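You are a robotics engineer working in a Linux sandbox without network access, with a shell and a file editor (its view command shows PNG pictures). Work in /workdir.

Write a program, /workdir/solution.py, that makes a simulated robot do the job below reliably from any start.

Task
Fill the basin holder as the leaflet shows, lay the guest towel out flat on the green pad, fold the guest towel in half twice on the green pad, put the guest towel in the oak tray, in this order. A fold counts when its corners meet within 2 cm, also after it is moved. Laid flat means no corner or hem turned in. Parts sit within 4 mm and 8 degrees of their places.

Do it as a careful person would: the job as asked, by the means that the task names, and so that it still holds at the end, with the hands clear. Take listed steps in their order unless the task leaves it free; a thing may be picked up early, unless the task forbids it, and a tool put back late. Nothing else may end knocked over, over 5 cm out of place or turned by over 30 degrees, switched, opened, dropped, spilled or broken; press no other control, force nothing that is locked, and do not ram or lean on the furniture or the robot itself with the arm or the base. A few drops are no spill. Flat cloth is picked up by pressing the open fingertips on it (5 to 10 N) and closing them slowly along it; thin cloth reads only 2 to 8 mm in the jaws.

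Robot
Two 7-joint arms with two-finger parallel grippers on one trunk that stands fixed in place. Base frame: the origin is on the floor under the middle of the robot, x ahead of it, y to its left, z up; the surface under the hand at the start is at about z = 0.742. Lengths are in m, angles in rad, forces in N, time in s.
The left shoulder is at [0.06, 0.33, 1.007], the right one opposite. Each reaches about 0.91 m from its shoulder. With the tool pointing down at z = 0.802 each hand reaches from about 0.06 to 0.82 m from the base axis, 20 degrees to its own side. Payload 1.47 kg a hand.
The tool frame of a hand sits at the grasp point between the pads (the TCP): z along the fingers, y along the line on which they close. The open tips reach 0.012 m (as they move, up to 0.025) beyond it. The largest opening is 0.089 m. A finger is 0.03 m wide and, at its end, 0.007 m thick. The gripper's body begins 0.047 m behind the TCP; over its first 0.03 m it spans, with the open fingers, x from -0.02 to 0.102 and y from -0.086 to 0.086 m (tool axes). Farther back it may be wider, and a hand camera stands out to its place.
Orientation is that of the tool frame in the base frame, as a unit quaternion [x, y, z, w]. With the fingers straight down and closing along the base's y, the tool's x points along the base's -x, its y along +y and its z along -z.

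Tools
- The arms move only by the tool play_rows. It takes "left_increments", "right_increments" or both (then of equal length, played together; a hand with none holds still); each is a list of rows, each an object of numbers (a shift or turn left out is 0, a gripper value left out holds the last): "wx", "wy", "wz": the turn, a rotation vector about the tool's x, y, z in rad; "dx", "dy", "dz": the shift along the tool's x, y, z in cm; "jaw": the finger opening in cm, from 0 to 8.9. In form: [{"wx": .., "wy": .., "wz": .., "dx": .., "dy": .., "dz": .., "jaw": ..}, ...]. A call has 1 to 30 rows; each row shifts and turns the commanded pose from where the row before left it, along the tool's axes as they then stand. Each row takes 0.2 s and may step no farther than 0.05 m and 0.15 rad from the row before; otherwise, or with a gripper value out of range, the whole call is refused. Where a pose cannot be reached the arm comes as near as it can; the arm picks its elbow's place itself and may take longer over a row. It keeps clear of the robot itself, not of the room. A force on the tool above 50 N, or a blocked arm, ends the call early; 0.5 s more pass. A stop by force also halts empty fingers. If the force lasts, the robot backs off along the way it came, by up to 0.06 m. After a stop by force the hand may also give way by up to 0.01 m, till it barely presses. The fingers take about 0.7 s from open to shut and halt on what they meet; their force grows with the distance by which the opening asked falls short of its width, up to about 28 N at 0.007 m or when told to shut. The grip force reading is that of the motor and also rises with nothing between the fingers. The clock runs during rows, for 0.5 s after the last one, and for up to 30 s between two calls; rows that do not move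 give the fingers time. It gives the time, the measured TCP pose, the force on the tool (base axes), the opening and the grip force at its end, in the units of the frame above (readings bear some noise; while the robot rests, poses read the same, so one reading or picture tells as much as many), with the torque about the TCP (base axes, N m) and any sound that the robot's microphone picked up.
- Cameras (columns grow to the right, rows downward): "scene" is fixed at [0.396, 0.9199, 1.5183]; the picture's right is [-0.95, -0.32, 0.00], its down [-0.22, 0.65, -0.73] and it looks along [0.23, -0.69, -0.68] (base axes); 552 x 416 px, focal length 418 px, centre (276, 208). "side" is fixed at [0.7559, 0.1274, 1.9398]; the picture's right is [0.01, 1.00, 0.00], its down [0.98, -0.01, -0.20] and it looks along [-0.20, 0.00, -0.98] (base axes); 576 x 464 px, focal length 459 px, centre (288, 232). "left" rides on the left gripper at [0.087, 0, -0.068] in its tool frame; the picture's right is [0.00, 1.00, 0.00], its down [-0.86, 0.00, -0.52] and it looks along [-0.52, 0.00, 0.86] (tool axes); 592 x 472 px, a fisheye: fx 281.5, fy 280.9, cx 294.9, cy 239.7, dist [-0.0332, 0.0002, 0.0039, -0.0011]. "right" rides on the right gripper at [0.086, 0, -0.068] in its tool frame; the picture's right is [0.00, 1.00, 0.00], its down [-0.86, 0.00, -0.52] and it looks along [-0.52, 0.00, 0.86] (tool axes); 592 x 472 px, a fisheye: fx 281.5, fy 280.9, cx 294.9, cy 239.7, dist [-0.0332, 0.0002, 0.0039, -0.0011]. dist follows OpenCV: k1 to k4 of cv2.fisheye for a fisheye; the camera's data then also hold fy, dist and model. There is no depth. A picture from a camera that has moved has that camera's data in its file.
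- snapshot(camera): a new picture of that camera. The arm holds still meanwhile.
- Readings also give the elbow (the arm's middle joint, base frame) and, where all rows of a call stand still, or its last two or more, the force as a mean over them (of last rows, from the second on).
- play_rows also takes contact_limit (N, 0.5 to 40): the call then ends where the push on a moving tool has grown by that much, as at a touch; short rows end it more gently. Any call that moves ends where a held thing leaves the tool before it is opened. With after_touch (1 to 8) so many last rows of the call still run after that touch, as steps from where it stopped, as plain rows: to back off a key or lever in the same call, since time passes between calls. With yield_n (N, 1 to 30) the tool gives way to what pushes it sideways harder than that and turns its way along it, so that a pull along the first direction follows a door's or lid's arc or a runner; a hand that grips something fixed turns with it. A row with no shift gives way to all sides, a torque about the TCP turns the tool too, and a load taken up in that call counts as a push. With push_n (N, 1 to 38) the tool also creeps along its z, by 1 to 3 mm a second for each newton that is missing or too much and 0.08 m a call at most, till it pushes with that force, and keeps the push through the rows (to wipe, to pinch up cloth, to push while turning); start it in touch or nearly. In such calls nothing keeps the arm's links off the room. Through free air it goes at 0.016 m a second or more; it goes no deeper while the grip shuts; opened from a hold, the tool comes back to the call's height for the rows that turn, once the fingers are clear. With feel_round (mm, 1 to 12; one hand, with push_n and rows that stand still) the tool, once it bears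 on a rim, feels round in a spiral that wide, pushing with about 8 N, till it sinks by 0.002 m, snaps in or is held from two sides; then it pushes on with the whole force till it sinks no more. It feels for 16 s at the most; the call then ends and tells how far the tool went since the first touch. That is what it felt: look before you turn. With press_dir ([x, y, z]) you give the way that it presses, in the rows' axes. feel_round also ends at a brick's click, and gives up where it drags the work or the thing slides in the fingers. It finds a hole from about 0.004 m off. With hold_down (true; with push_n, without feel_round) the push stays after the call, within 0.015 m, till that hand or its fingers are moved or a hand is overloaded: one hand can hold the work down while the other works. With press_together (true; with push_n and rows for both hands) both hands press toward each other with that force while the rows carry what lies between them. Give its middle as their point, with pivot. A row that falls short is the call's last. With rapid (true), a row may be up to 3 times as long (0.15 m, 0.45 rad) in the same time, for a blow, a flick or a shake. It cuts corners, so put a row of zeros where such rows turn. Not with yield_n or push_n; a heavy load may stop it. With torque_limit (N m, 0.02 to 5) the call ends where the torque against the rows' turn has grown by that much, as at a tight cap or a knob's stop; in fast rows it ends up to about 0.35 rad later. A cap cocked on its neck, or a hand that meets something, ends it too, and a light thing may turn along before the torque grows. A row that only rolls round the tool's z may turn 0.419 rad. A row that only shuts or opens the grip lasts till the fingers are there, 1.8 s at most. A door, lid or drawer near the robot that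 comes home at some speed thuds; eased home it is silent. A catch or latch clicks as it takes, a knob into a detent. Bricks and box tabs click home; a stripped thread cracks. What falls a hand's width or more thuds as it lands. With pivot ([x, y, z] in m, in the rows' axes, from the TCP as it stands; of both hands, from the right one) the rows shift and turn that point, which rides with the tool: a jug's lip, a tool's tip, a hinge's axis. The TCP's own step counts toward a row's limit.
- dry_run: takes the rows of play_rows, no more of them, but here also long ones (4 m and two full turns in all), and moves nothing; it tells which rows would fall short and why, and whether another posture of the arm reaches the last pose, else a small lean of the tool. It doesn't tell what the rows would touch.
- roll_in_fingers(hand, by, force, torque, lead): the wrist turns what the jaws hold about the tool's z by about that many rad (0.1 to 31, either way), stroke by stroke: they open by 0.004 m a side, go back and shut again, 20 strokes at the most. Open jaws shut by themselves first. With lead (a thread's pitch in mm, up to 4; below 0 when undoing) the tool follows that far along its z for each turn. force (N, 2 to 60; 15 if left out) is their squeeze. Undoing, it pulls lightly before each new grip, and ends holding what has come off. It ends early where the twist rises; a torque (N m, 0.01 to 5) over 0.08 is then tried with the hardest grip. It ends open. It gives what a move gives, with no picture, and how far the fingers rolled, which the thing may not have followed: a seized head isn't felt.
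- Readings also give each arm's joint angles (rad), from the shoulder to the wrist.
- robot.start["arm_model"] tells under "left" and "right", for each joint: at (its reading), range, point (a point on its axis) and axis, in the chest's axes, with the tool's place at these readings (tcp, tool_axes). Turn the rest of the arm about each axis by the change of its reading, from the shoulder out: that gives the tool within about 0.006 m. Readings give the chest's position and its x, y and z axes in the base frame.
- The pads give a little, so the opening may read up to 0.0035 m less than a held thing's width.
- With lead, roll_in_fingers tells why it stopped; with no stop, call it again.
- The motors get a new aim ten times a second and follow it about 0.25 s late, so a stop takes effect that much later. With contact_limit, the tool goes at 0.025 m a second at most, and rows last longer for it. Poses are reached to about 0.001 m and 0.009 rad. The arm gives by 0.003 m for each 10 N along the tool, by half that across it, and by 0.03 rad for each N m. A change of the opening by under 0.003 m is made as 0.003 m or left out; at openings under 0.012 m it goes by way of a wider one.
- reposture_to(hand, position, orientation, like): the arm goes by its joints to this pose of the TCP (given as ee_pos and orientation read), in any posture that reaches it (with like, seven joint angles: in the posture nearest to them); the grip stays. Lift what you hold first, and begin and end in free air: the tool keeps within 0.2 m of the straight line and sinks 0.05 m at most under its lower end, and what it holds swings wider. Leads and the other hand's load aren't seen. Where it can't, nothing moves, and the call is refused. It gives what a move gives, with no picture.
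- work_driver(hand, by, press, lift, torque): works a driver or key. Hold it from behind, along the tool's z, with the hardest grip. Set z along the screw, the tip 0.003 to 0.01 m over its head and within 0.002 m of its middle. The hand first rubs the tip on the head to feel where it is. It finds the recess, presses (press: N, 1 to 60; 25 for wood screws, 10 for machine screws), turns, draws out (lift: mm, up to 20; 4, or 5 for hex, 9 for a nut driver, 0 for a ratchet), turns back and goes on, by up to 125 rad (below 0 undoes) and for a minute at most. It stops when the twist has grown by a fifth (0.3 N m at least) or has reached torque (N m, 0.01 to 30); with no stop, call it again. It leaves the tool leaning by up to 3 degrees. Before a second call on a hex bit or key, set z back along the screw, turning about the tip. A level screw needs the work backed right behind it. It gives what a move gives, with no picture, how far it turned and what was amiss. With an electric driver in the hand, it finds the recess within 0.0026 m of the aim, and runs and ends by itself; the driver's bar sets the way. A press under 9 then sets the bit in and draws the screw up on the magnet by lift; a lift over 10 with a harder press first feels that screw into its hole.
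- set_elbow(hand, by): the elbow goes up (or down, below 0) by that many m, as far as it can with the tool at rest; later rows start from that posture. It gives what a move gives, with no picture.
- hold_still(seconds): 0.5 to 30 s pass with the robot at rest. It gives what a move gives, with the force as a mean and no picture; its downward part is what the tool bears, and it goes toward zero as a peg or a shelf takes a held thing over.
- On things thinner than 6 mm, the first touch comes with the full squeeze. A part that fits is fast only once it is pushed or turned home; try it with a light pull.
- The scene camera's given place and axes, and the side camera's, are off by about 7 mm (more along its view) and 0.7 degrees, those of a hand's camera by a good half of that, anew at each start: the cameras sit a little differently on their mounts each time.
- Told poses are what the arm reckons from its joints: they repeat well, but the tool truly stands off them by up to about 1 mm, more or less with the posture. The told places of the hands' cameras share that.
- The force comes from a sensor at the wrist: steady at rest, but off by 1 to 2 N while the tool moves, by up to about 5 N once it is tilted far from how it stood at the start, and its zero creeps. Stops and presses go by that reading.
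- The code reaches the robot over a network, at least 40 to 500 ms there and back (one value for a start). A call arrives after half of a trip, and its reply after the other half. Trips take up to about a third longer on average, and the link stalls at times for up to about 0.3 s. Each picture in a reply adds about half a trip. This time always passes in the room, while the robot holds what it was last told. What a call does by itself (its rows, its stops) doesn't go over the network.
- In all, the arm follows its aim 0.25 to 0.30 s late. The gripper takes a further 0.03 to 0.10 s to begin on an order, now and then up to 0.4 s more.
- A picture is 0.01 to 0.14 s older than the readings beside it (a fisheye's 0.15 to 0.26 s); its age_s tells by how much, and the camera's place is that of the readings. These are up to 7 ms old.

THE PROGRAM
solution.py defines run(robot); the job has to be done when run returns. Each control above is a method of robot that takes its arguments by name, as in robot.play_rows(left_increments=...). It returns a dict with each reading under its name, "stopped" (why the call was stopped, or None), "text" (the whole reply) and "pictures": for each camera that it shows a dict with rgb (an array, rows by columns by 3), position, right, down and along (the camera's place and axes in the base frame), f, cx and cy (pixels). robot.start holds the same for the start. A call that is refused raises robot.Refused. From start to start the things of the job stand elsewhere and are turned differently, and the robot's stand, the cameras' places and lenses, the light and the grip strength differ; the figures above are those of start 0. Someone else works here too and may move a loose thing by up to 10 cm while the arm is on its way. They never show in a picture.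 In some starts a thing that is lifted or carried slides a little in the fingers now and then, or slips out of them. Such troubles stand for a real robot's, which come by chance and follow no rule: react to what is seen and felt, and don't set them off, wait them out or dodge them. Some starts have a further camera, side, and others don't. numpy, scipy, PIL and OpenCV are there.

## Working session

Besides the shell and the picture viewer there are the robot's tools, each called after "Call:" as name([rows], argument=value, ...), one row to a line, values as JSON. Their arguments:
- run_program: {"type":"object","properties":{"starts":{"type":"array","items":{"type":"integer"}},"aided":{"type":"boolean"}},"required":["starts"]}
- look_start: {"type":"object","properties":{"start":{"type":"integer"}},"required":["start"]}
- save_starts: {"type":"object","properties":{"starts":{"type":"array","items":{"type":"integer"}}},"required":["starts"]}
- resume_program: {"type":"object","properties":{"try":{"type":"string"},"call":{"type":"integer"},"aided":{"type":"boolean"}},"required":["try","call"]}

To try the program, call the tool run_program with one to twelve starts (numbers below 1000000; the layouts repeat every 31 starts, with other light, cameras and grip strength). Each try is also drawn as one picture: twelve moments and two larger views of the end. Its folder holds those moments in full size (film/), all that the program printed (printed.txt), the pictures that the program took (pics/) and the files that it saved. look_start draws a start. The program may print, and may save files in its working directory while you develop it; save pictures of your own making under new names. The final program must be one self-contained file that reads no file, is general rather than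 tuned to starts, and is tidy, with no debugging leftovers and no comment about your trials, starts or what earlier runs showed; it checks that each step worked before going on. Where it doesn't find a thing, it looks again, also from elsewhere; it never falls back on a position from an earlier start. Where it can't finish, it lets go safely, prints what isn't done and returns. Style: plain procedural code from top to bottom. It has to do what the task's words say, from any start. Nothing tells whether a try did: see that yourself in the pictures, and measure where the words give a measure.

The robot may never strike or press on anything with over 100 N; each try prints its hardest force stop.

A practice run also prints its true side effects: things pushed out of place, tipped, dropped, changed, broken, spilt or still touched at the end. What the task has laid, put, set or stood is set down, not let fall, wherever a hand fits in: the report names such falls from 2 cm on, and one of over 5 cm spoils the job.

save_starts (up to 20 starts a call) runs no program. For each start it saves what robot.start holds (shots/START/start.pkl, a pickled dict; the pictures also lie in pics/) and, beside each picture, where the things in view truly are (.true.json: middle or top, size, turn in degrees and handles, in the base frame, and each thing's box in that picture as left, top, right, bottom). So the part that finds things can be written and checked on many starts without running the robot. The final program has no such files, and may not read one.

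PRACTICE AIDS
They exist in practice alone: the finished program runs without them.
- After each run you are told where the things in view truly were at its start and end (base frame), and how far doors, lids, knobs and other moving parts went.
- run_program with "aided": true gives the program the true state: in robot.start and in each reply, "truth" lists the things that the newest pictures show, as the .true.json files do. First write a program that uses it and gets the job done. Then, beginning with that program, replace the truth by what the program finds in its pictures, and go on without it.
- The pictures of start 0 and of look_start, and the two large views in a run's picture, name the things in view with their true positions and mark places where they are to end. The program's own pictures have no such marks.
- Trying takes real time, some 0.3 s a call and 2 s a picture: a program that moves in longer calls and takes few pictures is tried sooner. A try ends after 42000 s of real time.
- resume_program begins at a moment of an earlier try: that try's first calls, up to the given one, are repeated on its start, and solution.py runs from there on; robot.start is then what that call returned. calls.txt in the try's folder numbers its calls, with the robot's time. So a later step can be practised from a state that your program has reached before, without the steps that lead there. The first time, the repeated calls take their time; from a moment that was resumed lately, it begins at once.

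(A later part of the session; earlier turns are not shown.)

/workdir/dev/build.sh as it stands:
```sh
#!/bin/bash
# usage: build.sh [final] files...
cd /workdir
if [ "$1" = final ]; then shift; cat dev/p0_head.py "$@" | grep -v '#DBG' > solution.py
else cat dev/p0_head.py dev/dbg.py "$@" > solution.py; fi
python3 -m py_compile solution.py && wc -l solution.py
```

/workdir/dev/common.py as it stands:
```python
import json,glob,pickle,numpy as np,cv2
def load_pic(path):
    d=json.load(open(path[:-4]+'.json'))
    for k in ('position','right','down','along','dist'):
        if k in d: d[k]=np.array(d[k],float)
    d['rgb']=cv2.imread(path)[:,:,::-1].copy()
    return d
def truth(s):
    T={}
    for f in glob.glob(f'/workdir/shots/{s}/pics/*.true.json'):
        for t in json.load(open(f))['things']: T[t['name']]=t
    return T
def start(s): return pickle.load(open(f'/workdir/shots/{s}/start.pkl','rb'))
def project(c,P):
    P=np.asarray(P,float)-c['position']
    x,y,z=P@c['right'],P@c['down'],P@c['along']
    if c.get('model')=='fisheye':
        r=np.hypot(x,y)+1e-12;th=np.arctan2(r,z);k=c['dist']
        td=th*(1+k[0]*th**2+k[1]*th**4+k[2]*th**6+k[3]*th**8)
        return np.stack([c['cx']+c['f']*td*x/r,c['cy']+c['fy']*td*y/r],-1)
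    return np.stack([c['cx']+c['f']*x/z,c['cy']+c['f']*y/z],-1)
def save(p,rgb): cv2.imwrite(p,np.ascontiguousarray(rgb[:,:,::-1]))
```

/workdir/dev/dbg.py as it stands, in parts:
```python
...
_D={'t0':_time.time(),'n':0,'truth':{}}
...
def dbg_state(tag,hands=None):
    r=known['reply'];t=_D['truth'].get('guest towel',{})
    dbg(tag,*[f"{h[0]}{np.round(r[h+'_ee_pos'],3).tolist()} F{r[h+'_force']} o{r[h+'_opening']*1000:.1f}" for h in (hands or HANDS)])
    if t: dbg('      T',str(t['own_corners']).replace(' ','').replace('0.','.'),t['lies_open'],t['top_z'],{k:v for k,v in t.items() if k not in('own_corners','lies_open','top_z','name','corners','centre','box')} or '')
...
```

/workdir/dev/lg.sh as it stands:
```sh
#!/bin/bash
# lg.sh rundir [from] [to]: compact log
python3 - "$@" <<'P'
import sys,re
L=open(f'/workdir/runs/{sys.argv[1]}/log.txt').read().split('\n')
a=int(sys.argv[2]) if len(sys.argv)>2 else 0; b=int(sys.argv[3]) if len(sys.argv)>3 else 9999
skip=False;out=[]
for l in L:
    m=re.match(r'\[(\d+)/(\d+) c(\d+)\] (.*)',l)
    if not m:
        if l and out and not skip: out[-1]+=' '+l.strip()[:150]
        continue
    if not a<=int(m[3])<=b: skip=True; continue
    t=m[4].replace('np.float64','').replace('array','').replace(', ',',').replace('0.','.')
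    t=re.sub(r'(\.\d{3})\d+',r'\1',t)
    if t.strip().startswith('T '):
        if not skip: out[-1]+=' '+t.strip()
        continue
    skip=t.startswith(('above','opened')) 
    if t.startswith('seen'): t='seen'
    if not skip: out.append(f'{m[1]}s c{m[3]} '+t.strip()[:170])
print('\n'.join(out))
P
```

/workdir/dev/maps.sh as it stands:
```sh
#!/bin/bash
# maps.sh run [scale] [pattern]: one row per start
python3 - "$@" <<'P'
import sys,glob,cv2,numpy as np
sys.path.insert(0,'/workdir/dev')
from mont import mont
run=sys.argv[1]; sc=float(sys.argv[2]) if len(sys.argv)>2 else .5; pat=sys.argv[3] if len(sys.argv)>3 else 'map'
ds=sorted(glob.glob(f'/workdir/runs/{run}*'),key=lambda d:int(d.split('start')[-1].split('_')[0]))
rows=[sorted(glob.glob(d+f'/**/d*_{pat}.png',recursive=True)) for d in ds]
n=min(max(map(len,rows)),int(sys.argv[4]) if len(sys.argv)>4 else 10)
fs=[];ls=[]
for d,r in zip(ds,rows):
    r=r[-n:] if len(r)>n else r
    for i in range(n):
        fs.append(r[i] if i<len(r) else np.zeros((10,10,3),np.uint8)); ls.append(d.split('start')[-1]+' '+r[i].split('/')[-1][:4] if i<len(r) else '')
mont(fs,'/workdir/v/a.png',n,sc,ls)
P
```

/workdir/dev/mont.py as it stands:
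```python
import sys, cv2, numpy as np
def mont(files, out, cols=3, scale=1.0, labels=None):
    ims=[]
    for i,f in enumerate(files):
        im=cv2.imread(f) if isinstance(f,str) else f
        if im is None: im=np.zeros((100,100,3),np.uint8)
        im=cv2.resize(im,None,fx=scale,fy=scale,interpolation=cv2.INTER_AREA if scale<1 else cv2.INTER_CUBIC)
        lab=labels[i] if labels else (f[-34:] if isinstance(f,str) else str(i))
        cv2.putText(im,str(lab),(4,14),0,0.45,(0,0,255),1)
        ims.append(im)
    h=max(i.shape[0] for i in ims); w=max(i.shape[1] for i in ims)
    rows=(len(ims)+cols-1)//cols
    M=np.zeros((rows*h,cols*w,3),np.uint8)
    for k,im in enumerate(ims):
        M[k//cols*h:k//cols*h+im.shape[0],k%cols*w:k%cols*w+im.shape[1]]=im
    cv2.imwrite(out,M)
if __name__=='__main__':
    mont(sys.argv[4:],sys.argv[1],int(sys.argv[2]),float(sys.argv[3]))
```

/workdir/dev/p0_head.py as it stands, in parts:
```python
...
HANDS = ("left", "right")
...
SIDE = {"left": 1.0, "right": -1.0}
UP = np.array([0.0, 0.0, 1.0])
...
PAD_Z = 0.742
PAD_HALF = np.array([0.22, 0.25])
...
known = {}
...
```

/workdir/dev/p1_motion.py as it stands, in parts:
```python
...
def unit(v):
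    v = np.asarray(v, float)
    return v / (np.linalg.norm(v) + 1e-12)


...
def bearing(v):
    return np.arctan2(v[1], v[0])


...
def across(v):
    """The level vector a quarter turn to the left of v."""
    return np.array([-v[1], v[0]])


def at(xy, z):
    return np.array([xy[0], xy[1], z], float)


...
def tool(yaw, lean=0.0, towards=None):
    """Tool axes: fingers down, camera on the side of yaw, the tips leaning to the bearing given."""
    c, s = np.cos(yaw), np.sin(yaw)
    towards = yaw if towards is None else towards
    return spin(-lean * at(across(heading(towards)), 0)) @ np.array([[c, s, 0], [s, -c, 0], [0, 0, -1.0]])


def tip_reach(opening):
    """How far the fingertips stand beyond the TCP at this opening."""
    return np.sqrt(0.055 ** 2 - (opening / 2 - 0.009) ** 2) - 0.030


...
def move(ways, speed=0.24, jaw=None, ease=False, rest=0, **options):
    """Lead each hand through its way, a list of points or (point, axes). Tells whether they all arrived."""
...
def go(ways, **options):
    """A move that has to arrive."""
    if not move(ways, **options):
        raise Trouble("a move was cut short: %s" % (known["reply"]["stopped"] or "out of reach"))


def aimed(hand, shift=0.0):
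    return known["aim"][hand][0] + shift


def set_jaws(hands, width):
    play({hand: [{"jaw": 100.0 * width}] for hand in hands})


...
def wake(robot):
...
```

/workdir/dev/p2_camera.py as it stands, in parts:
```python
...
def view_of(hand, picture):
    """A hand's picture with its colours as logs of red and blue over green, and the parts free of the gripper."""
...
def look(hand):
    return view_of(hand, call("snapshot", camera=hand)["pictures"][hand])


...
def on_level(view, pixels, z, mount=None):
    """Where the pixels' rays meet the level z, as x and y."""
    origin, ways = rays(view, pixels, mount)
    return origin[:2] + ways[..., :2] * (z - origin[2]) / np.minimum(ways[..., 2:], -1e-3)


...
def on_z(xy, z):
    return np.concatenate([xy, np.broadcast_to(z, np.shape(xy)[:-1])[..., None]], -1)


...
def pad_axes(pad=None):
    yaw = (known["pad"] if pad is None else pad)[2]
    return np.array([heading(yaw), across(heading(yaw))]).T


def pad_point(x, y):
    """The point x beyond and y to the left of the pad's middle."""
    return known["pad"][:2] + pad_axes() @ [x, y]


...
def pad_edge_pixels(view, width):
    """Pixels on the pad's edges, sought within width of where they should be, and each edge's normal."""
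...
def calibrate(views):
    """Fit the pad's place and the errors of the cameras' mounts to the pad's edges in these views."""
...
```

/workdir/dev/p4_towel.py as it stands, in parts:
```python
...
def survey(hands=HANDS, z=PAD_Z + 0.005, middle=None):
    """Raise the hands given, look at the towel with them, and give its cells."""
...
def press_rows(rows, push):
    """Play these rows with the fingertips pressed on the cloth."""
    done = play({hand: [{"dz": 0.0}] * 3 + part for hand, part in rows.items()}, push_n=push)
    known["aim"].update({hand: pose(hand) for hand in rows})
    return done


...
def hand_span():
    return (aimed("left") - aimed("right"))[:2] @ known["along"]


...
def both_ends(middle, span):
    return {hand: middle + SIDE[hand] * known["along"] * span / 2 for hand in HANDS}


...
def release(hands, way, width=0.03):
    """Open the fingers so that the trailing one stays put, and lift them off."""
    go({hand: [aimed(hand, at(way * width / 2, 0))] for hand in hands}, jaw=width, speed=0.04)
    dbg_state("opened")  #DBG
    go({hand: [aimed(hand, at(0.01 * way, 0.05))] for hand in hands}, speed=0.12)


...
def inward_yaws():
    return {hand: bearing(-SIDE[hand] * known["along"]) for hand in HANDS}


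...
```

```bash
cd /workdir; python3 - <<'E'
s=open('dev/maps.sh').read()
s=s.replace("fs.append(r[i] if","fs.append((cv2.imread(r[i])[30:320,:440] if pat=='map' else r[i]) if")
open('dev/maps.sh','w').write(s)
E
dev/maps.sh 008 0.42 map 10; for s in 1 2 3 8 13 15 16 19 21 25 26 29; do echo "== $s $(grep -h ' V ' runs/008_start$s/log.txt | sed 's/np.float64//g; s/.*V//') $(grep -hE 'MISSED|TROUBLE' runs/008_start$s/log.txt | sed -E 's/\[[0-9\/]+ (c[0-9]+)\]/\1/; s/a move was cut short: //' | cut -c1-60 | tr '\n' ';')"; done
```

```text
== 1  {'step': (0.0032), 'push': 6.0, 'yaw': (0.0), 'stroke': 3.0, 'tilt': (0.5)} 
== 2  {'step': (0.0032), 'push': 6.0, 'yaw': (-1.57), 'stroke': 3.0, 'tilt': (0.0)} c28 TROUBLE the towel shows no side corner;c35 MISSED ['right', 'left'];
== 3  {'step': (0.006), 'push': 6.0, 'yaw': (0.0), 'stroke': 6.0, 'tilt': (0.5)} c22 MISSED ['left'];c45 MISSED ['left'];
== 8  {'step': (0.0032), 'push': 6.0, 'yaw': (0.0), 'stroke': 6.0, 'tilt': (0.5)} 
== 13  {'step': (0.006), 'push': 6.0, 'yaw': (0.0), 'stroke': 6.0, 'tilt': (0.5)} 
== 15  {'step': (0.0032), 'push': 6.0, 'yaw': (-1.57), 'stroke': 6.0, 'tilt': (0.0)} 
== 16  {'step': (0.006), 'push': 6.0, 'yaw': (0.0), 'stroke': 6.0, 'tilt': (0.0)} c23 TROUBLE stopped in row 7 (left hand): the held thing lef;c45 TROUBLE the towel shows no side corner;
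== 19  {'step': (0.006), 'push': 9.0, 'yaw': (-1.57), 'stroke': 6.0, 'tilt': (0.0)} c43 MISSED ['right'];c74 MISSED ['right'];c75 TROUBLE stopped in row 1 (right hand): the force on the ;
== 21  {'step': (0.006), 'push': 9.0, 'yaw': (0.0), 'stroke': 6.0, 'tilt': (0.0)} c43 MISSED ['right'];
== 25  {'step': (0.006), 'push': 6.0, 'yaw': (0.0), 'stroke': 3.0, 'tilt': (0.5)} c28 TROUBLE the towel shows no side corner;
== 26  {'step': (0.006), 'push': 6.0, 'yaw': (0.0), 'stroke': 6.0, 'tilt': (0.5)} c28 TROUBLE the towel shows no side corner;
== 29  {'step': (0.006), 'push': 9.0, 'yaw': (0.0), 'stroke': 6.0, 'tilt': (0.0)} 
```

View /workdir/v/a.png

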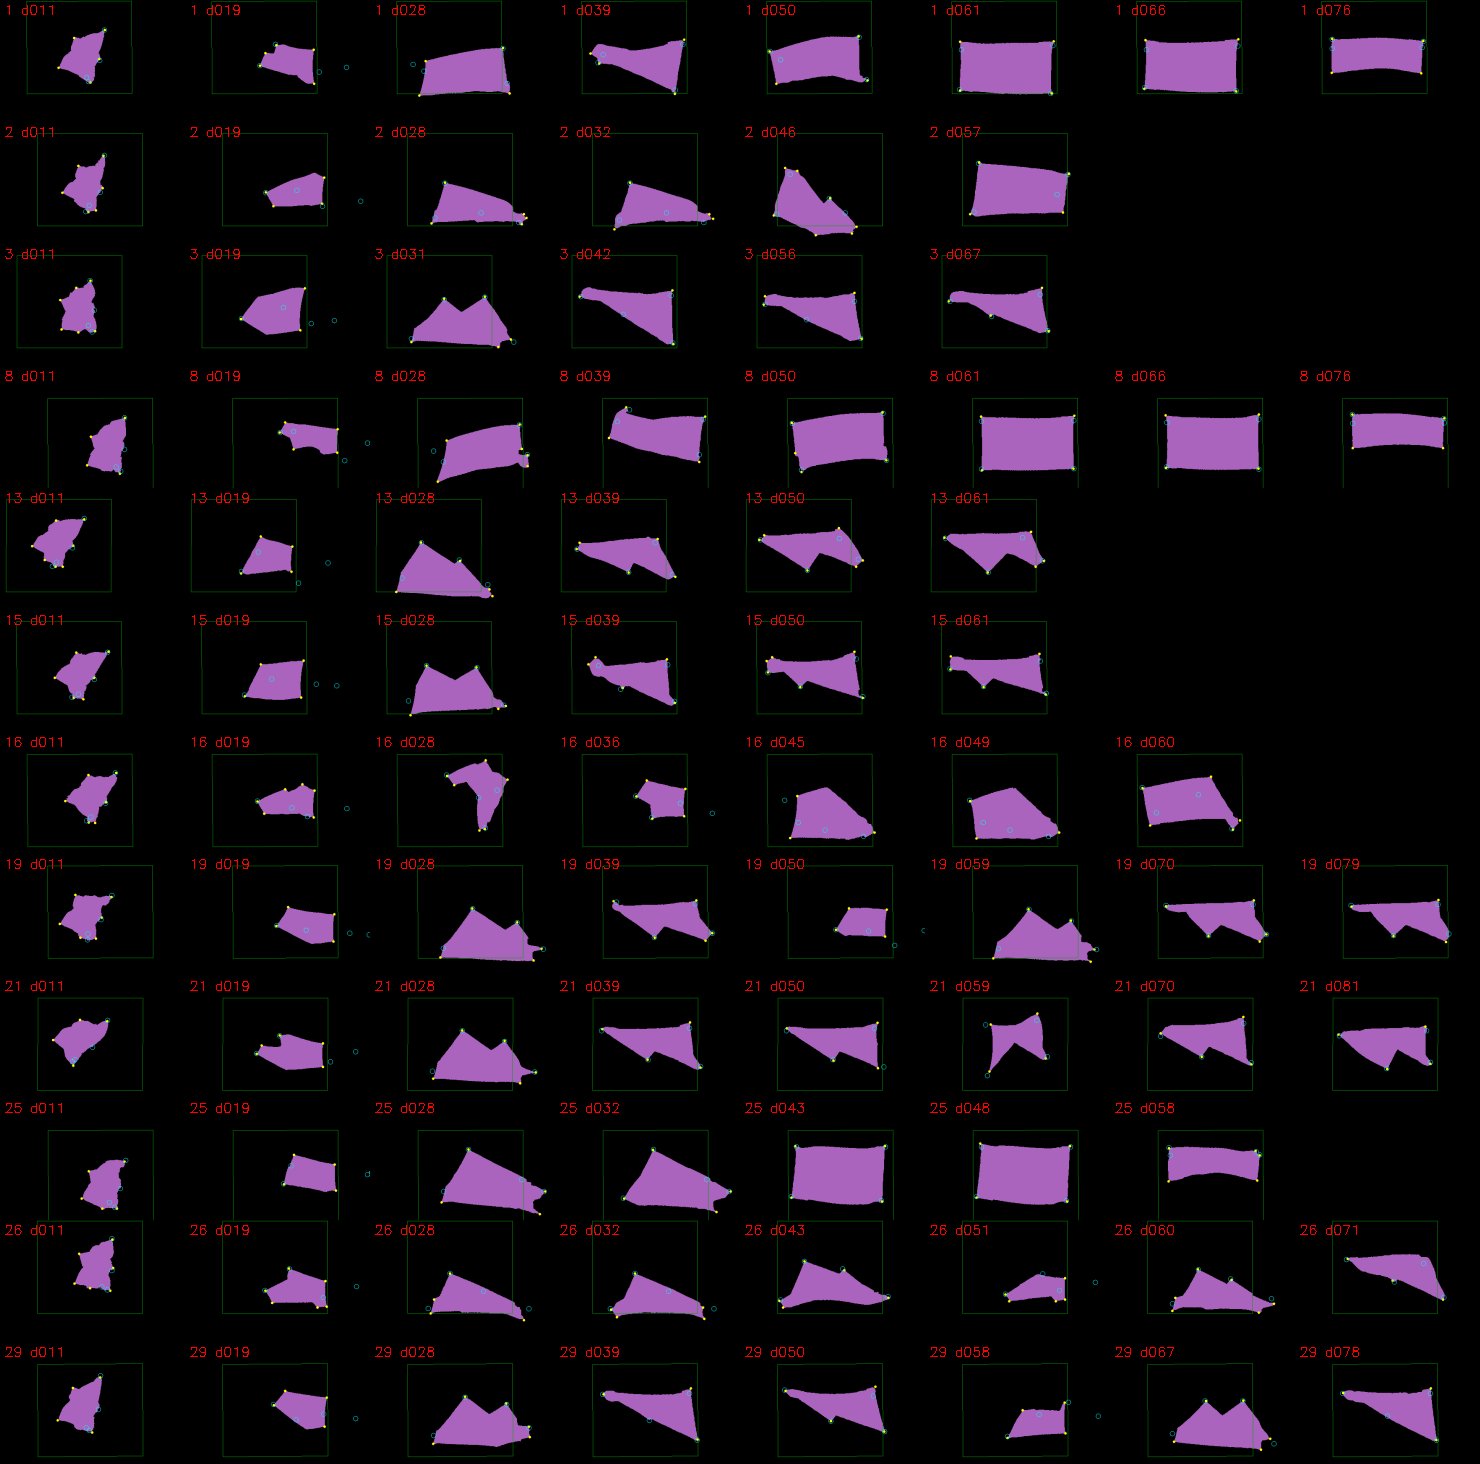

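```bash
cd /workdir; cat > dev/rect.py <<'E'
import sys,glob,re; sys.path.insert(0,'/workdir/dev')
from common import *
from mont import mont
def pics(run): return sorted(f for f in glob.glob(f'/workdir/runs/{run}/pics/*.png') if f.endswith(('left.png','right.png')) and '000_' not in f)
def padof(run):
    m=re.search(r'pad \[([^\]]*)\]',open(f'/workdir/runs/{run}/log.txt').read()); return np.array(m[1].split(),float)[:2]
def rect(fs,pad,cell=0.0012,z=.747,box=(.2,-.25,.27,-.33)):
    g=np.moveaxis(np.mgrid[pad[0]+box[0]:pad[0]+box[1]:-cell,pad[1]+box[2]:pad[1]+box[3]:-cell],0,-1); P=np.concatenate([g,np.full(g.shape[:2]+(1,),z)],-1)
    out=None;best=None
    for f in fs:
        c=load_pic(f); im=cv2.remap(c['rgb'],project(c,P).astype(np.float32),None,cv2.INTER_CUBIC); d=np.linalg.norm(P-c['position'],axis=-1)+10*(im.max(-1)<8)
        if out is None: out,best=im,d
        else: out=np.where((d<best)[...,None],im,out); best=np.minimum(d,best)
    return np.clip((out[...,::-1].astype(float)-40)*1.5,0,255).astype(np.uint8)
def surveys(run):
    """groups of pictures taken together"""
    G=[];last=-9
    for f in pics(run):
        n=int(f.split('/')[-1][:3])
        if n==last+1 and f.endswith('right.png') and G[-1][-1].endswith('left.png'): G[-1].append(f)
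        else: G.append([f])
        last=n
    return G
if __name__=='__main__':
    # rect.py cols cell run:index ...
    ims=[];ls=[]
    for a in sys.argv[3:]:
        run,i=a.split(':'); run=run.replace('_','_start',1) if 'start' not in run else run
        ims.append(rect(surveys(run)[int(i)],padof(run),float(sys.argv[2]))); ls.append(a)
    mont(ims,'/workdir/v/a.png',int(sys.argv[1]),1,ls)
E
python3 dev/rect.py 4 0.0014 008_{2,3,13,15,19,21,25,26,29,1,8}:4 008_3:5
```

```text
(no output)
```

View /workdir/v/a.png

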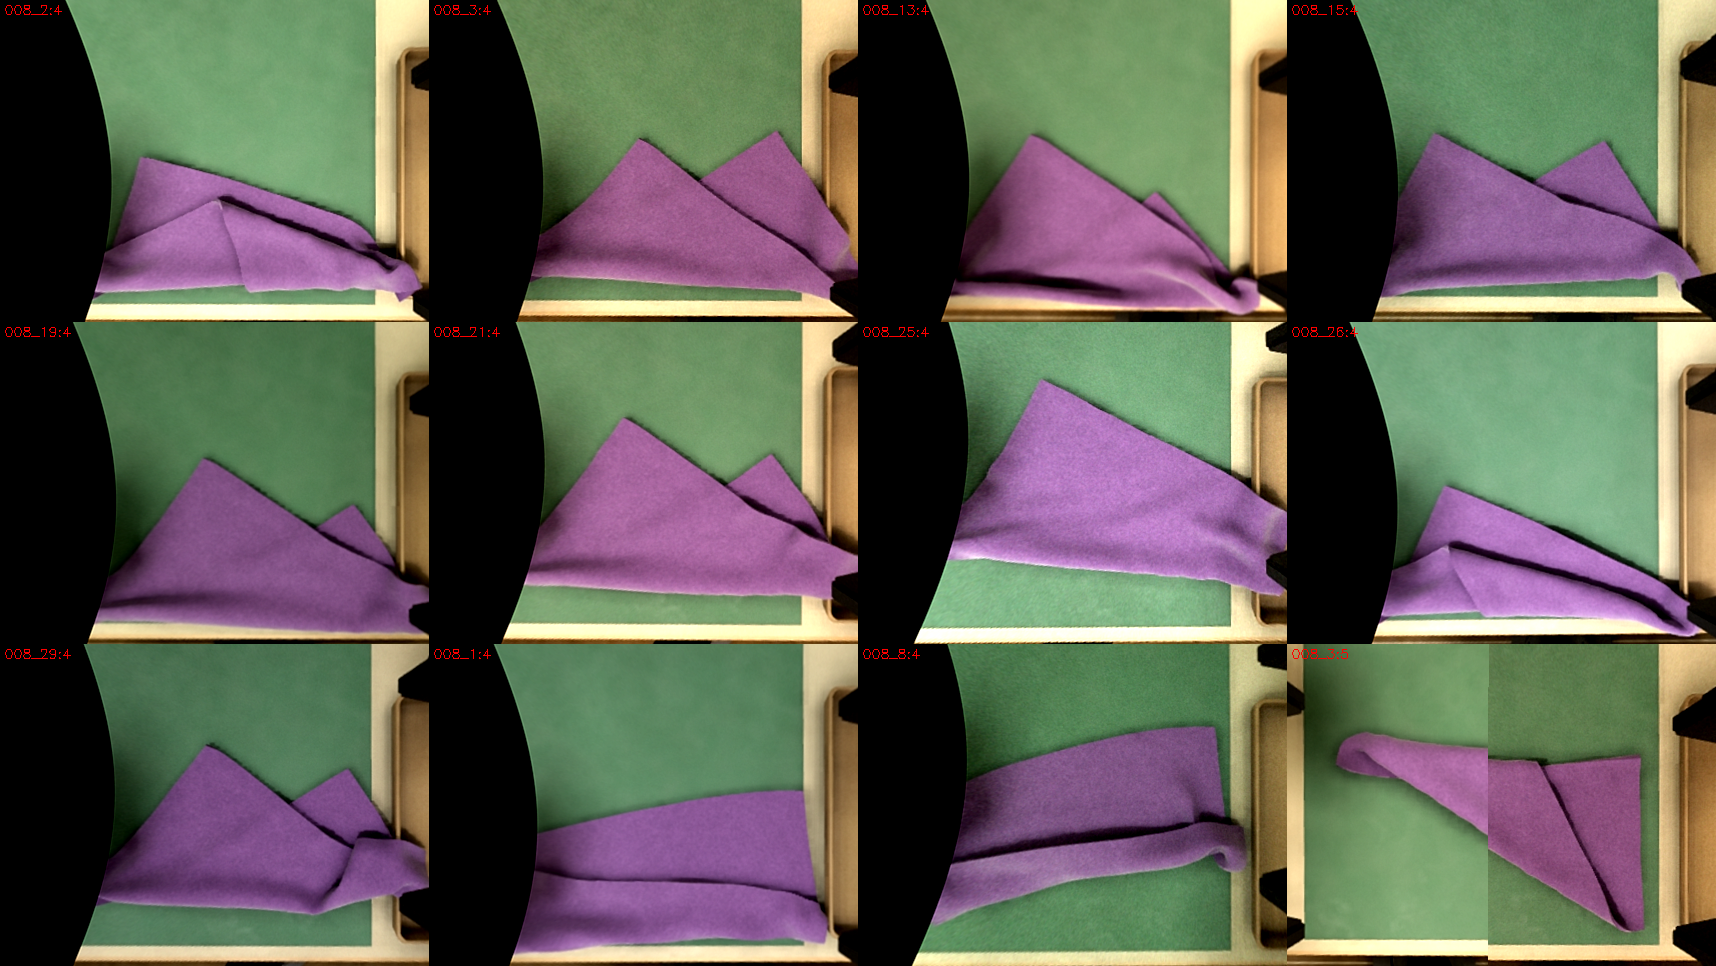

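```bash
cd /workdir; dev/lg.sh 008_start1 50 | grep -v '!'; echo; dev/lg.sh 008_start8 61| grep -v '!'; echo; dev/lg.sh 008_start25 43| grep -v '!'; echo; dev/lg.sh 008_start2 32 40; for s in 1 8 2 26 3; do dev/lg.sh 008_start$s 12 26 | grep -E ' up | strip |diagonal' | sed 's/l\[.*o88.. r/r/'; done
```

```text
119s c50 seen T [[.655,.236,.751],[.617,.185,.75],[.522,-.224,.745],[.725,-.187,.745]] .65 .779
119s c50 rectangle [.616 .008] [-.018  1.   ] .453 .218 .770 .076
119s c50 long edge .994 (1,[(([ .728,-.186]),(1.53)),(([.655,.238]),(1.57))])
132s c52 shut r[.691,-.172,.771] F[-.6,-.4,5.8] o8.1 l[.62,.214,.771] F[-.4,.0,4.6] o4.7 T [[.65,.235,.75],[.632,.177,.765],[.521,-.224,.745],[.712,-.188,.745]] .63 .779
138s c55 hung .412 of .397 l[.409,.196,1.007] F[.1,-1.1,-.4] o4.7 r[.41,-.215,1.005] F[-.2,1.3,-.6] o6.8 T [[.426,.205,.95],[.411,.203,.772],[.38,-.22,.755],[.42,-.232,.963]] .16 .996
142s c56 laid l[.681,.197,.785] F[.4,-.7,.7] o4.7 r[.683,-.214,.784] F[-.3,1.4,.7] o6.8 T [[.664,.206,.745],[.476,.213,.751],[.456,-.22,.745],[.683,-.231,.744]] .84 .774
146s c61 seen T [[.664,.206,.745],[.475,.213,.751],[.456,-.22,.745],[.683,-.231,.745]] .86 .764
146s c61 rectangle [ .577 -.009] [-.003  1.   ] .442 .250 .939 .103
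150s c63 stroked l[.723,.201,.777] F[.2,.3,-.2] o.0 r[.723,-.222,.777] F[-.5,-.3,-.3] o.0 T [[.663,.207,.745],[.484,.214,.751],[.467,-.221,.745],[.681,-.23,.745]] .86 .762
153s c66 seen T [[.663,.207,.745],[.484,.214,.751],[.467,-.221,.745],[.681,-.23,.745]] .86 .762
153s c66 rectangle [ .587 -.007] [. 1.] .441 .25 .924 .102
161s c68 shut l[.597,.194,.771] F[2.1,.8,5.8] o4.7 r[.592,-.209,.771] F[-2.4,-.5,6.6] o5.7 T [[.663,.207,.745],[.495,.212,.751],[.487,-.221,.745],[.681,-.23,.745]] .8 .765
165s c70 hung l[.728,.192,.907] F[.4,.1,-.3] o4.7 r[.73,-.21,.908] F[-.1,.1,-.9] o4.7 T [[.719,.203,.745],[.716,.202,.778],[.727,-.225,.778],[.723,-.229,.757]] .15 .896
168s c71 laid l[.563,.192,.785] F[.6,.0,.0] o4.7 r[.565,-.213,.786] F[-.1,.1,-.4] o4.7 T [[.715,.203,.745],[.67,.203,.745],[.674,-.227,.746],[.704,-.232,.745]] .55 .777
173s c76 seen T [[.715,.203,.745],[.67,.203,.745],[.674,-.227,.746],[.704,-.232,.745]] .56 .761
173s c76 rectangle [ .638 -.012] [.001 1.   ] .435 .166 .895 .065

146s c61 seen T [[.638,.109,.745],[.41,.109,.745],[.412,-.33,.745],[.642,-.329,.745]] .91 .762
146s c61 rectangle [ .532 -.111] [-.01  1.  ] .440 .255 .968 .109
152s c63 stroked l[.681,.102,.772] F[.1,.0,-.3] o.0 r[.686,-.32,.766] F[-1.0,-.2,.9] o.0 T [[.633,.108,.745],[.42,.11,.745],[.411,-.329,.745],[.649,-.329,.745]] .89 .762
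154s c66 seen T [[.633,.108,.745],[.42,.11,.745],[.411,-.329,.745],[.649,-.329,.745]] .89 .762
154s c66 rectangle [ .536 -.109] [-.009  1.   ] .440 .258 .947 .107
167s c68 shut l[.541,.094,.77] F[.1,-.2,4.6] o7.2 r[.541,-.312,.771] F[-2.9,-.3,7.0] o7.6 T [[.633,.108,.745],[.438,.107,.745],[.434,-.329,.746],[.65,-.327,.745]] .83 .765
170s c70 hung l[.684,.095,.908] F[-.2,-.2,-.2] o6.5 r[.685,-.311,.909] F[-.3,.2,-.4] o6.5 T [[.687,.106,.745],[.688,.104,.778],[.668,-.33,.781],[.708,-.325,.762]] .13 .898
173s c71 laid l[.519,.095,.786] F[.4,-.6,.3] o6.5 r[.52,-.312,.788] F[.0,.6,-.1] o6.5 T [[.67,.105,.745],[.629,.104,.745],[.63,-.332,.745],[.65,-.33,.745]] .53 .778
178s c76 seen T [[.67,.105,.745],[.629,.104,.745],[.63,-.332,.745],[.65,-.33,.745]] .55 .768
178s c76 rectangle [ .593 -.112] [-.  1.] .436 .162 .911 .064

107s c43 seen T [[.432,.134,.746],[.668,.11,.747],[.669,-.313,.747],[.412,-.295,.746]] .95 .774
107s c43 rectangle [ .533 -.089] [.005 1.   ] .441 .276 .915 .111
112s c45 stroked l[.692,.107,.777] F[-.5,-.3,-.3] o.0 r[.693,-.301,.772] F[.1,.5,-.1] o.0 T [[.432,.134,.746],[.668,.109,.745],[.669,-.313,.746],[.412,-.295,.746]] .95 .764
115s c48 seen T [[.432,.134,.746],[.668,.109,.745],[.669,-.313,.746],[.412,-.295,.746]] .95 .764
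115s c48 rectangle [ .536 -.089] [.027 1.   ] .437 .280 .923 .113
124s c50 shut l[.554,.106,.771] F[-2.2,.3,6.5] o4.8 r[.544,-.288,.771] F[1.5,.7,5.9] o5.3 T [[.453,.131,.748],[.668,.109,.745],[.644,-.321,.745],[.409,-.299,.745]] .91 .761
127s c52 hung l[.684,.088,.908] F[-.6,-.7,-.6] o4.4 r[.685,-.308,.906] F[.1,.3,-.2] o5.3 T [[.657,.109,.784],[.686,.101,.745],[.681,-.332,.777],[.655,-.316,.746]] .19 .896
130s c53 laid l[.518,.088,.785] F[-.5,-.1,-.4] o4.4 r[.518,-.308,.786] F[-.2,-.2,.9] o4.8 T [[.628,.092,.745],[.663,.097,.747],[.63,-.334,.755],[.645,-.317,.745]] .47 .777
135s c58 seen T [[.628,.092,.745],[.664,.097,.747],[.63,-.334,.756],[.645,-.317,.745]] .48 .769
135s c58 rectangle [ .589 -.117] [-.006  1.   ] .437 .159 .809 .056

75s c32 seen T [[.435,.073,.752],[.61,.022,.747],[.422,-.33,.771],[.469,-.152,.745]] .47 .793
75s c32 rectangle [ .515 -.129] [-.071  .997] .459 .206 .578 .054
75s c32 long edge .511 (1,[(([ .441,-.374]),(1.01)),(([.611,.022]),(1.62))])
80s c34 ! play_rows stopped in row 7 (left hand): the held thing left the tool; the commanded pose is now the measured one
80s c34 shut r[.452,-.352,.794] F[-1.0,1.9,4.2] o48.1 l[.572,.012,.77] F[.3,-.1,2.0] o47.2 T [[.442,.076,.752],[.608,.023,.746],[.426,-.332,.769],[.469,-.152,.745]] .47 .794
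81s c35 MISSED ['right','left']
89s c37 shut r[.455,-.356,.771] F[-3.6,-1.2,7.0] o23.9 l[.575,.015,.774] F[4.1,.8,5.8] o7.6 T [[.46,.081,.745],[.6,.013,.747],[.449,-.348,.743],[.469,-.152,.745]] .44 .782
95s c40 hung .405 of .390 l[.365,.146,1.024] F[.1,-.1,-.6] o6.8 r[.364,-.26,1.026] F[.5,.3,-2.6] o23.9 T [[.398,.197,.799],[.381,.146,.976],[.537,-.047,.745],[.467,-.123,.745]] .34 1.015
33s c16 up r[.589,.091,1.227] F[.0,.2,-.5] o4.7 T [[.569,.06,.761],[.636,.076,.844],[.604,.098,1.18],[.569,.133,.998]] .1 1.223
37s c17 strip r[.586,-.38,.915] F[-.2,.6,-.4] o4.7 T [[.589,.022,.745],[.691,-.051,.745],[.581,-.388,.867],[.557,-.26,.747]] .41 .9
55s c24 diagonal .386 of .412 l[.762,.118,1.001] F[.4,-2.1,-.2] o3.9 r[.765,-.268,.998] F[-.4,2.3,-.3] o4.7 T [[.775,.158,.868],[.791,.107,.895],[.77,-.28,.952],[.754,-.242,.764]] .2 .987
33s c16 up r[.538,-.008,1.225] F[-.1,.0,-.6] o4.9 T [[.61,-.035,.755],[.564,.032,.838],[.542,-.016,1.176],[.476,-.032,.996]] .1 1.215
38s c17 strip r[.54,-.478,.917] F[-.1,.6,-.4] o4.9 T [[.584,-.074,.745],[.591,-.139,.759],[.534,-.489,.865],[.45,-.381,.772]] .36 .902
57s c24 diagonal .389 of .406 l[.717,.024,.999] F[.4,-1.9,-.9] o4.2 r[.718,-.365,1.002] F[-.4,1.9,-.2] o4.9 T [[.708,.063,.957],[.716,.02,.977],[.716,-.373,.951],[.67,-.321,.773]] .28 1.001
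36s c16 up r[.54,.039,1.234] F[.4,.2,-.7] o3.6 T [[.508,.028,.758],[.587,-.012,.812],[.532,.027,1.188],[.494,-.001,1.036]] .1 1.22
40s c17 strip r[.54,-.431,.917] F[.4,.5,.1] o3.6 T [[.565,-.007,.748],[.577,-.155,.745],[.525,-.459,.881],[.499,-.277,.762]] .39 .902
63s c24 diagonal .426 of .416 l[.718,.087,1.001] F[-.1,-.8,-.4] o2.9 r[.719,-.342,1.002] F[.5,1.2,.1] o3.6 T [[.691,.075,.937],[.691,.001,.777],[.707,-.37,.965],[.699,-.146,.917]] .21 .987
32s c16 up r[.586,.037,1.229] F[.1,.0,-.5] o4.3 T [[.532,.055,.745],[.591,.14,.833],[.604,.041,1.185],[.588,-.027,.992]] .1 1.216
36s c17 strip r[.585,-.431,.912] F[-.2,.1,-.4] o4.0 T [[.566,-.003,.747],[.667,-.118,.745],[.585,-.438,.864],[.532,-.28,.745]] .38 .901
59s c24 diagonal .421 of .411 l[.764,.086,1.0] F[-.5,-.4,-.1] o3.2 r[.764,-.337,.998] F[.3,.7,-.5] o4.3 T [[.759,.113,.949],[.751,-.008,.775],[.775,-.342,.952],[.708,-.157,.831]] .22 .984
30s c16 up r[.539,.141,1.257] F[.2,-.3,-.4] o3.5 T [[.562,.146,.769],[.516,.1,.891],[.547,.149,1.239],[.538,.11,.987]] .09 1.253
34s c17 strip r[.539,-.331,.918] F[.0,.4,-.2] o3.5 T [[.546,.111,.745],[.598,-.09,.745],[.537,-.332,.897],[.522,-.222,.746]] .53 .907
```

```bash
cd /workdir
sed -n '1,3p;40,52p' runs/008_start25/calls.txt | cut -c1-150; grep -n calibrated runs/008_start*/log.txt | cut -c1-220; grep -h '] pad' runs/008_start*/log.txt | cut -c1-100
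```

```text
1 4.0 s reposture_to
2 7.7 s reposture_to
3 9.4 s play_rows
40 104.8 s play_rows
41 106.8 s play_rows
42 107.1 s snapshot
43 107.5 s snapshot
44 109.6 s play_rows
45 112.2 s play_rows
46 114.6 s play_rows
47 114.9 s snapshot
48 115.2 s snapshot
49 117.4 s play_rows
50 124.0 s play_rows
51 125.2 s play_rows
52 127.2 s play_rows
runs/008_start1/log.txt:2:[12/47 c8] calibrated [675.7, 0.4, 4.4, -0.0, -6.6, -1.9, -15.6, 4.7, -7.7, -1.1, -4.4, 2.2, -12.1, 4.2, -3.0, 1984.1] [132, 140, 143, 140, 107, 105] 0.30427108971559247
runs/008_start13/log.txt:2:[13/49 c8] calibrated [626.0, 99.0, -0.7, 1.2, -5.1, -1.1, -19.6, -1.7, 2.3, 2.6, -1.9, -14.7, -9.1, -8.7, -5.2, 1991.9] [144, 153, 152, 141, 101, 109] 0.3326572190901995
runs/008_start15/log.txt:2:[13/48 c8] calibrated [625.9, 49.5, 2.7, 0.7, -2.1, -2.2, -18.2, -1.1, -1.9, -0.2, 1.2, -2.1, -11.0, -11.2, -7.4, 2222.3] [121, 152, 159, 148, 106, 105] 0.39862518096380883
runs/008_start16/log.txt:2:[13/50 c8] calibrated [575.4, -2.3, 6.3, 1.0, -10.9, -3.0, -22.7, 0.7, -1.3, 3.6, -3.6, 6.4, -6.8, -0.2, -6.0, 2179.3] [110, 158, 184, 179, 106, 105] 0.393374211507008
runs/008_start19/log.txt:2:[13/49 c8] calibrated [625.0, -99.0, 5.1, 3.5, -5.7, -3.8, -27.2, 13.7, 3.7, 1.2, -4.2, -5.9, -5.0, 7.9, -3.8, 1844.8] [8, 149, 130, 162, 104, 110] 0.2566313291168387
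runs/008_start2/log.txt:2:[12/42 c8] calibrated [626.7, -50.1, 0.2, -1.7, -0.1, -0.1, -9.5, -5.8, 3.7, 1.4, -3.9, 3.0, -5.0, 6.1, -1.9, 1691.0] [37, 196, 151, 162, 105, 106] 0.2513073922740361
runs/008_start21/log.txt:2:[13/43 c8] calibrated [576.2, -51.0, -1.3, 5.5, -8.3, -2.9, -22.8, 2.6, 4.2, -1.0, 0.7, 6.1, -3.6, 0.7, 0.7, 2118.0] [118, 142, 178, 136, 105, 104] 0.32508815812593084
runs/008_start25/log.txt:2:[13/48 c8] calibrated [527.0, -100.3, 5.1, 2.6, -14.4, -6.3, -26.7, 2.3, -2.4, 9.4, -5.7, -0.1, -20.4, -4.0, -4.3, 2057.9] [32, 156, 165, 204, 108, 107] 0.29749122642372006
runs/008_start26/log.txt:2:[12/43 c8] calibrated [675.8, -50.5, 0.9, -1.4, -7.0, -11.7, -20.7, -6.5, 10.2, 0.2, -1.4, -4.4, -12.1, -9.3, 1.3, 2089.3] [126, 140, 128, 147, 108, 107] 0.4110999195709151
runs/008_start29/log.txt:2:[13/44 c8] calibrated [575.7, -51.6, 6.2, 0.7, -12.5, -5.8, -24.2, -1.7, -0.0, 0.5, 0.5, 0.1, -5.4, 10.6, -4.5, 1406.1] [65, 180, 194, 192, 107, 107] 0.31488256791358293
runs/008_start3/log.txt:2:[13/48 c8] calibrated [626.2, 48.7, 1.2, 5.0, -3.7, -2.0, -27.1, 7.4, 3.7, 2.3, -0.8, -7.8, -8.9, 2.8, -2.8, 2292.8] [145, 143, 150, 134, 104, 108] 0.41111130587169353
runs/008_start8/log.txt:2:[13/48 c8] calibrated [527.6, -98.9, 3.0, 2.0, -5.2, -15.1, -12.1, 1.7, -1.2, 7.1, -0.9, 0.2, -13.5, 1.2, 2.1, 2530.5] [122, 190, 190, 203, 109, 105] 0.2728007163413819
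[12/47 c8] pad [0.676 0.    0.004] {'name': 'green pad', 'top': [0.678, 0.0, 0.742], 'size': [0.5, 0
[13/49 c8] pad [ 0.626  0.099 -0.001] {'name': 'green pad', 'top': [0.628, 0.1, 0.742], 'size': [0.5
[13/48 c8] pad [0.626 0.05  0.003] {'name': 'green pad', 'top': [0.628, 0.05, 0.742], 'size': [0.5, 
[13/50 c8] pad [ 0.575 -0.002  0.006] {'name': 'green pad', 'top': [0.578, 0.0, 0.742], 'size': [0.5
[13/49 c8] pad [ 0.625 -0.099  0.005] {'name': 'green pad', 'top': [0.628, -0.1, 0.742], 'size': [0.
[12/42 c8] pad [ 0.627 -0.05   0.   ] {'name': 'green pad', 'top': [0.628, -0.05, 0.742], 'size': [0
[13/43 c8] pad [ 0.576 -0.051 -0.001] {'name': 'green pad', 'top': [0.578, -0.05, 0.742], 'size': [0
[13/48 c8] pad [ 0.527 -0.1    0.005] {'name': 'green pad', 'top': [0.528, -0.1, 0.742], 'size': [0.
[12/43 c8] pad [ 0.676 -0.051  0.001] {'name': 'green pad', 'top': [0.678, -0.05, 0.742], 'size': [0
[13/44 c8] pad [ 0.576 -0.052  0.006] {'name': 'green pad', 'top': [0.578, -0.05, 0.742], 'size': [0
[13/48 c8] pad [0.626 0.049 0.001] {'name': 'green pad', 'top': [0.628, 0.05, 0.742], 'size': [0.5, 
[13/48 c8] pad [ 0.528 -0.099  0.003] {'name': 'green pad', 'top': [0.528, -0.1, 0.742], 'size': [0.
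```

```bash
cd /workdir; cat > dev/mkres.py <<'E'
# mkres.py run start -> dev/res.py : state for a resumed program
import sys,re,pickle,numpy as np
run,s=sys.argv[1],int(sys.argv[2])
log=open(f'/workdir/runs/{run}/log.txt').read()
v=np.array(eval(re.findall(r'calibrated (\[[^\]]*\])',log)[-1]))/1000
st=pickle.load(open(f'/workdir/shots/{s if s<40 else 0}/start.pkl','rb'))
m={h:{k:np.array(x).tolist() for k,x in st['arm_model'][h].items()} for h in('left','right')}
open('/workdir/dev/res.py','w').write(f'''
def resume(robot):
    r=robot.hold_still(seconds=0.5); r['arm_model']={m!r}
    class R: start=r
    wake(R); known['robot']=robot
    v=np.array({v.tolist()}); known['pad']=v[:3]; known['mount']={{'left':v[3:9],'right':v[9:15]}}
    if 'truth' in r: _D['truth'].update({{t['name']:t for t in r['truth']}})
    known["along"]=pad_axes()[:,1]
    known["spot"]=pad_point(max(-0.06,0.57-known["pad"][0]),-0.01)
    dbg('pad',known['pad']); dbg('calibrated',(v*1000).tolist())
def TC(): return np.array(_D['truth']['guest towel']['own_corners'])[:,:2]
''')
E
python3 dev/mkres.py 008_start25 25
cat > dev/e5.py <<'E'
V=dict(step=0.0032,push=7.0)
def edge_pinch(grips,push=7.0,sweep=0.5):
    """hand -> (edge point, inward, yaw, width, thick)"""
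    ways={};rows={}
    n=int(max(g[3] for g in grips.values())/0.004)
    for h,(e,inw,yaw,w,th) in grips.items():
        tilt=np.arcsin(th/w); axes=tool(yaw,tilt,bearing(inw))
        p=at(e+inw*(w/2*np.cos(tilt)-0.005),PAD_Z+th/2)-tip_reach(w)*axes[:,2]
        ways[h]=[(at(p,0.85),axes),(p+0.02*UP,axes),p+0.008*UP]
        d=100*axes.T@at(inw*sweep*w/n,0)
        rows[h]=[dict(dx=float(d[0]),dy=float(d[1]),jaw=float(100*x) if x>0.012 else 0.0) for x in np.linspace(w,0,n+1)[1:]]+[{'dz':0.0}]*2
        set_jaws([h],w)
    go(ways); press_rows(rows,push); dbg_state('shut',list(grips))
    for h in grips: look(h)
    move({h:[aimed(h,0.04*UP)] for h in grips},speed=0.1); dbg_state('lifted',list(grips))
    for h in grips: look(h)
def near_grips(wl,wr):
    C=TC(); yaws=inward_yaws(); g={}
    for h,a,b,o,w in (('left',0,1,3,wl),('right',3,2,0,wr)):
        e=unit(C[o]-C[a]); inw=across(e)*SIDE[h]
        g[h]=(C[a]+0.018*e,inw,bearing(e),w,0.005)
    return g
def run(robot):
    resume(robot); cells=survey(); X=np.array([1.0,0]); yaws=inward_yaws()
    edge_pinch(near_grips(0.04,0.06))
    sp=hand_span(); mid=np.array([0.42,-0.1])
    go({h:[(at(p+0.06*X,0.86),tool(yaws[h])),(at(p-0.015*X,0.79),tool(yaws[h])),at(p-0.02*X,0.776)] for h,p in both_ends(mid,sp).items()},speed=0.12); dbg_state('laid')
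    release(HANDS,-X); survey()
    C=TC()
    edge_pinch(near_grips(0.05,0.035),sweep=0.0)
    ways={}
    for h,k in (('left',1),('right',2)):
        p0=aimed(h)[:2]; p1=C[k]-SIDE[h]*0.018*known['along']; ways[h]=[]
        for f,z,t in ((0.25,0.85,0.0),(0.5,0.875,0.3),(0.75,0.85,0.7),(0.93,0.80,0.87),(1.0,0.787,0.87)):
            ways[h].append((at(p0+f*(p1-p0),z),tool(yaws[h],t,np.pi)))
    go(ways,speed=0.12); dbg_state('over')
    for h in HANDS: look(h)
    go({h:[aimed(h,[0.001,0,0.005])] for h in HANDS},jaw=0.02,rest=3); dbg_state('open')
    for h in HANDS: look(h)
    go({h:[aimed(h,-0.04*known['aim'][h][1][:,2])] for h in HANDS},speed=0.08); dbg_state('out')
    survey()
E
dev/build.sh dev/p1_motion.py dev/p2_camera.py dev/p4_towel.py dev/res.py dev/e5.py
cat > dev/t_cal2.py <<'E'
import sys,glob,re; sys.path.insert(0,'dev')
from common import load_pic,truth,start,save
exec(''.join(open(f'dev/{f}.py').read() for f in('p0_head','p1_motion','p2_camera')))
def dbg(*a): pass
np.set_printoptions(precision=1,suppress=True,linewidth=200)
class R: pass
for s in (1,2,3,8,13,15,16,19,21,25,26,29):
    R.start=start(s); wake(R)
    fs=sorted(glob.glob(f'runs/008_start{s}/pics/*t.png'))[:14]
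    vs=[view_of(f[:-4].split('_')[-1],load_pic(f)) for f in fs]
    P=np.array(eval(re.search(r"'top': (\[[^\]]*\])",open(f'runs/008_start{s}/log.txt').read())[1]))
    known['pad']=np.r_[P[:2],0]; calibrate(vs); edges=[pad_edge_pixels(v,0.01) for v in vs]
    def misses(x):
        out=[x[3:15]/np.tile([0.004]*3+[0.007]*3,2)]
        for v,(px,nm) in zip(vs,edges):
            m=x[3:9] if v['hand']=='left' else x[9:15]
            seen=on_level(v,px,PAD_Z,m); d=np.linalg.norm(on_z(seen,PAD_Z)-v['position'],axis=1)
            loc=(seen-x[:2])@pad_axes(x)
            out.append(((loc*nm).sum(1)-np.abs(nm)@(PAD_HALF+x[16:18]))/d**2*(v['position'][2]-PAD_Z)*v['f']-x[15]*1000)
        return np.concatenate(out)
    x=least_squares(misses,np.r_[known['pad'],np.zeros(15)],loss='soft_l1',f_scale=.5,x_scale=.003).x
    r=misses(x)[12:]; k=np.cumsum([0]+[len(e[0]) for e in edges])
    print(s,(x-np.r_[P[:2],np.zeros(16)])*1000,np.round([np.median(np.abs(r[a:b]))*10 for a,b in zip(k,k[1:])]),flush=True)
E
(python3 dev/t_cal2.py > v/cal2.txt 2>&1 &)
```

```text
877 solution.py
```

Call:
resume_program(try="008_start25", call=48, aided=true)

```text
start 25: the program crashed; ended at 162 s after 29 calls; force stops 0; side effects: guest towel is still touched; picture: runs/009_start25/film.png
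truly, at the start (base frame, m): basin holder middle [0.493, 0.244, 0.755], turned -1.0 degrees; toothbrush tube middle [0.569, 0.31, 0.79], turned -70.0 degrees; tooth beaker middle [0.372, 0.418, 0.783], turned -104.0 degrees; mouthwash bottle middle [0.668, 0.228, 0.782], turned 60.0 degrees; hand cream bottle middle [0.411, 0.319, 0.782], turned -98.0 degrees; wrapped soap middle [0.803, 0.098, 0.762], turned -52.0 degrees; guest towel middle [0.484, -0.116, 0.764], its own corners [[0.38, -0.168, 0.745], [0.47, -0.193, 0.753], [0.604, -0.22, 0.745], [0.404, -0.141, 0.803]], 26% lying open; green pad top [0.528, -0.1, 0.742], turned -90.0 degrees; towel tray top [0.488, -0.49, 0.746], turned -90.0 degrees
truly, at the end (base frame, m): basin holder middle [0.493, 0.244, 0.755], turned -1.0 degrees; toothbrush tube middle [0.569, 0.31, 0.79], turned -70.0 degrees; tooth beaker middle [0.372, 0.418, 0.783], turned -104.0 degrees; mouthwash bottle middle [0.668, 0.228, 0.782], turned 60.0 degrees; hand cream bottle middle [0.411, 0.319, 0.782], turned -98.0 degrees; wrapped soap middle [0.803, 0.098, 0.762], turned -52.0 degrees; guest towel middle [0.556, -0.112, 0.772], its own corners [[0.563, 0.105, 0.834], [0.631, 0.104, 0.745], [0.61, -0.331, 0.745], [0.515, -0.318, 0.789]], 47% lying open; green pad top [0.528, -0.1, 0.742], turned -90.0 degrees; towel tray top [0.488, -0.49, 0.746], turned -90.0 degrees; oak tray middle [0.488, -0.49, 0.754], turned -90.0 degrees; basin set leaflet middle [0.836, 0.449, 0.873], turned -96.0 degrees
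Traceback (most recent call last):
  File "solution.py", line 872, in run
    go(ways,speed=0.12); dbg_state('over')
    ~~^^^^^^^^^^^^^^^^^
  File "solution.py", line 255, in go
    raise Trouble("a move was cut short: %s" % (known["reply"]["stopped"] or "out of reach"))
<run_path>.Trouble: a move was cut short: out of reach
```

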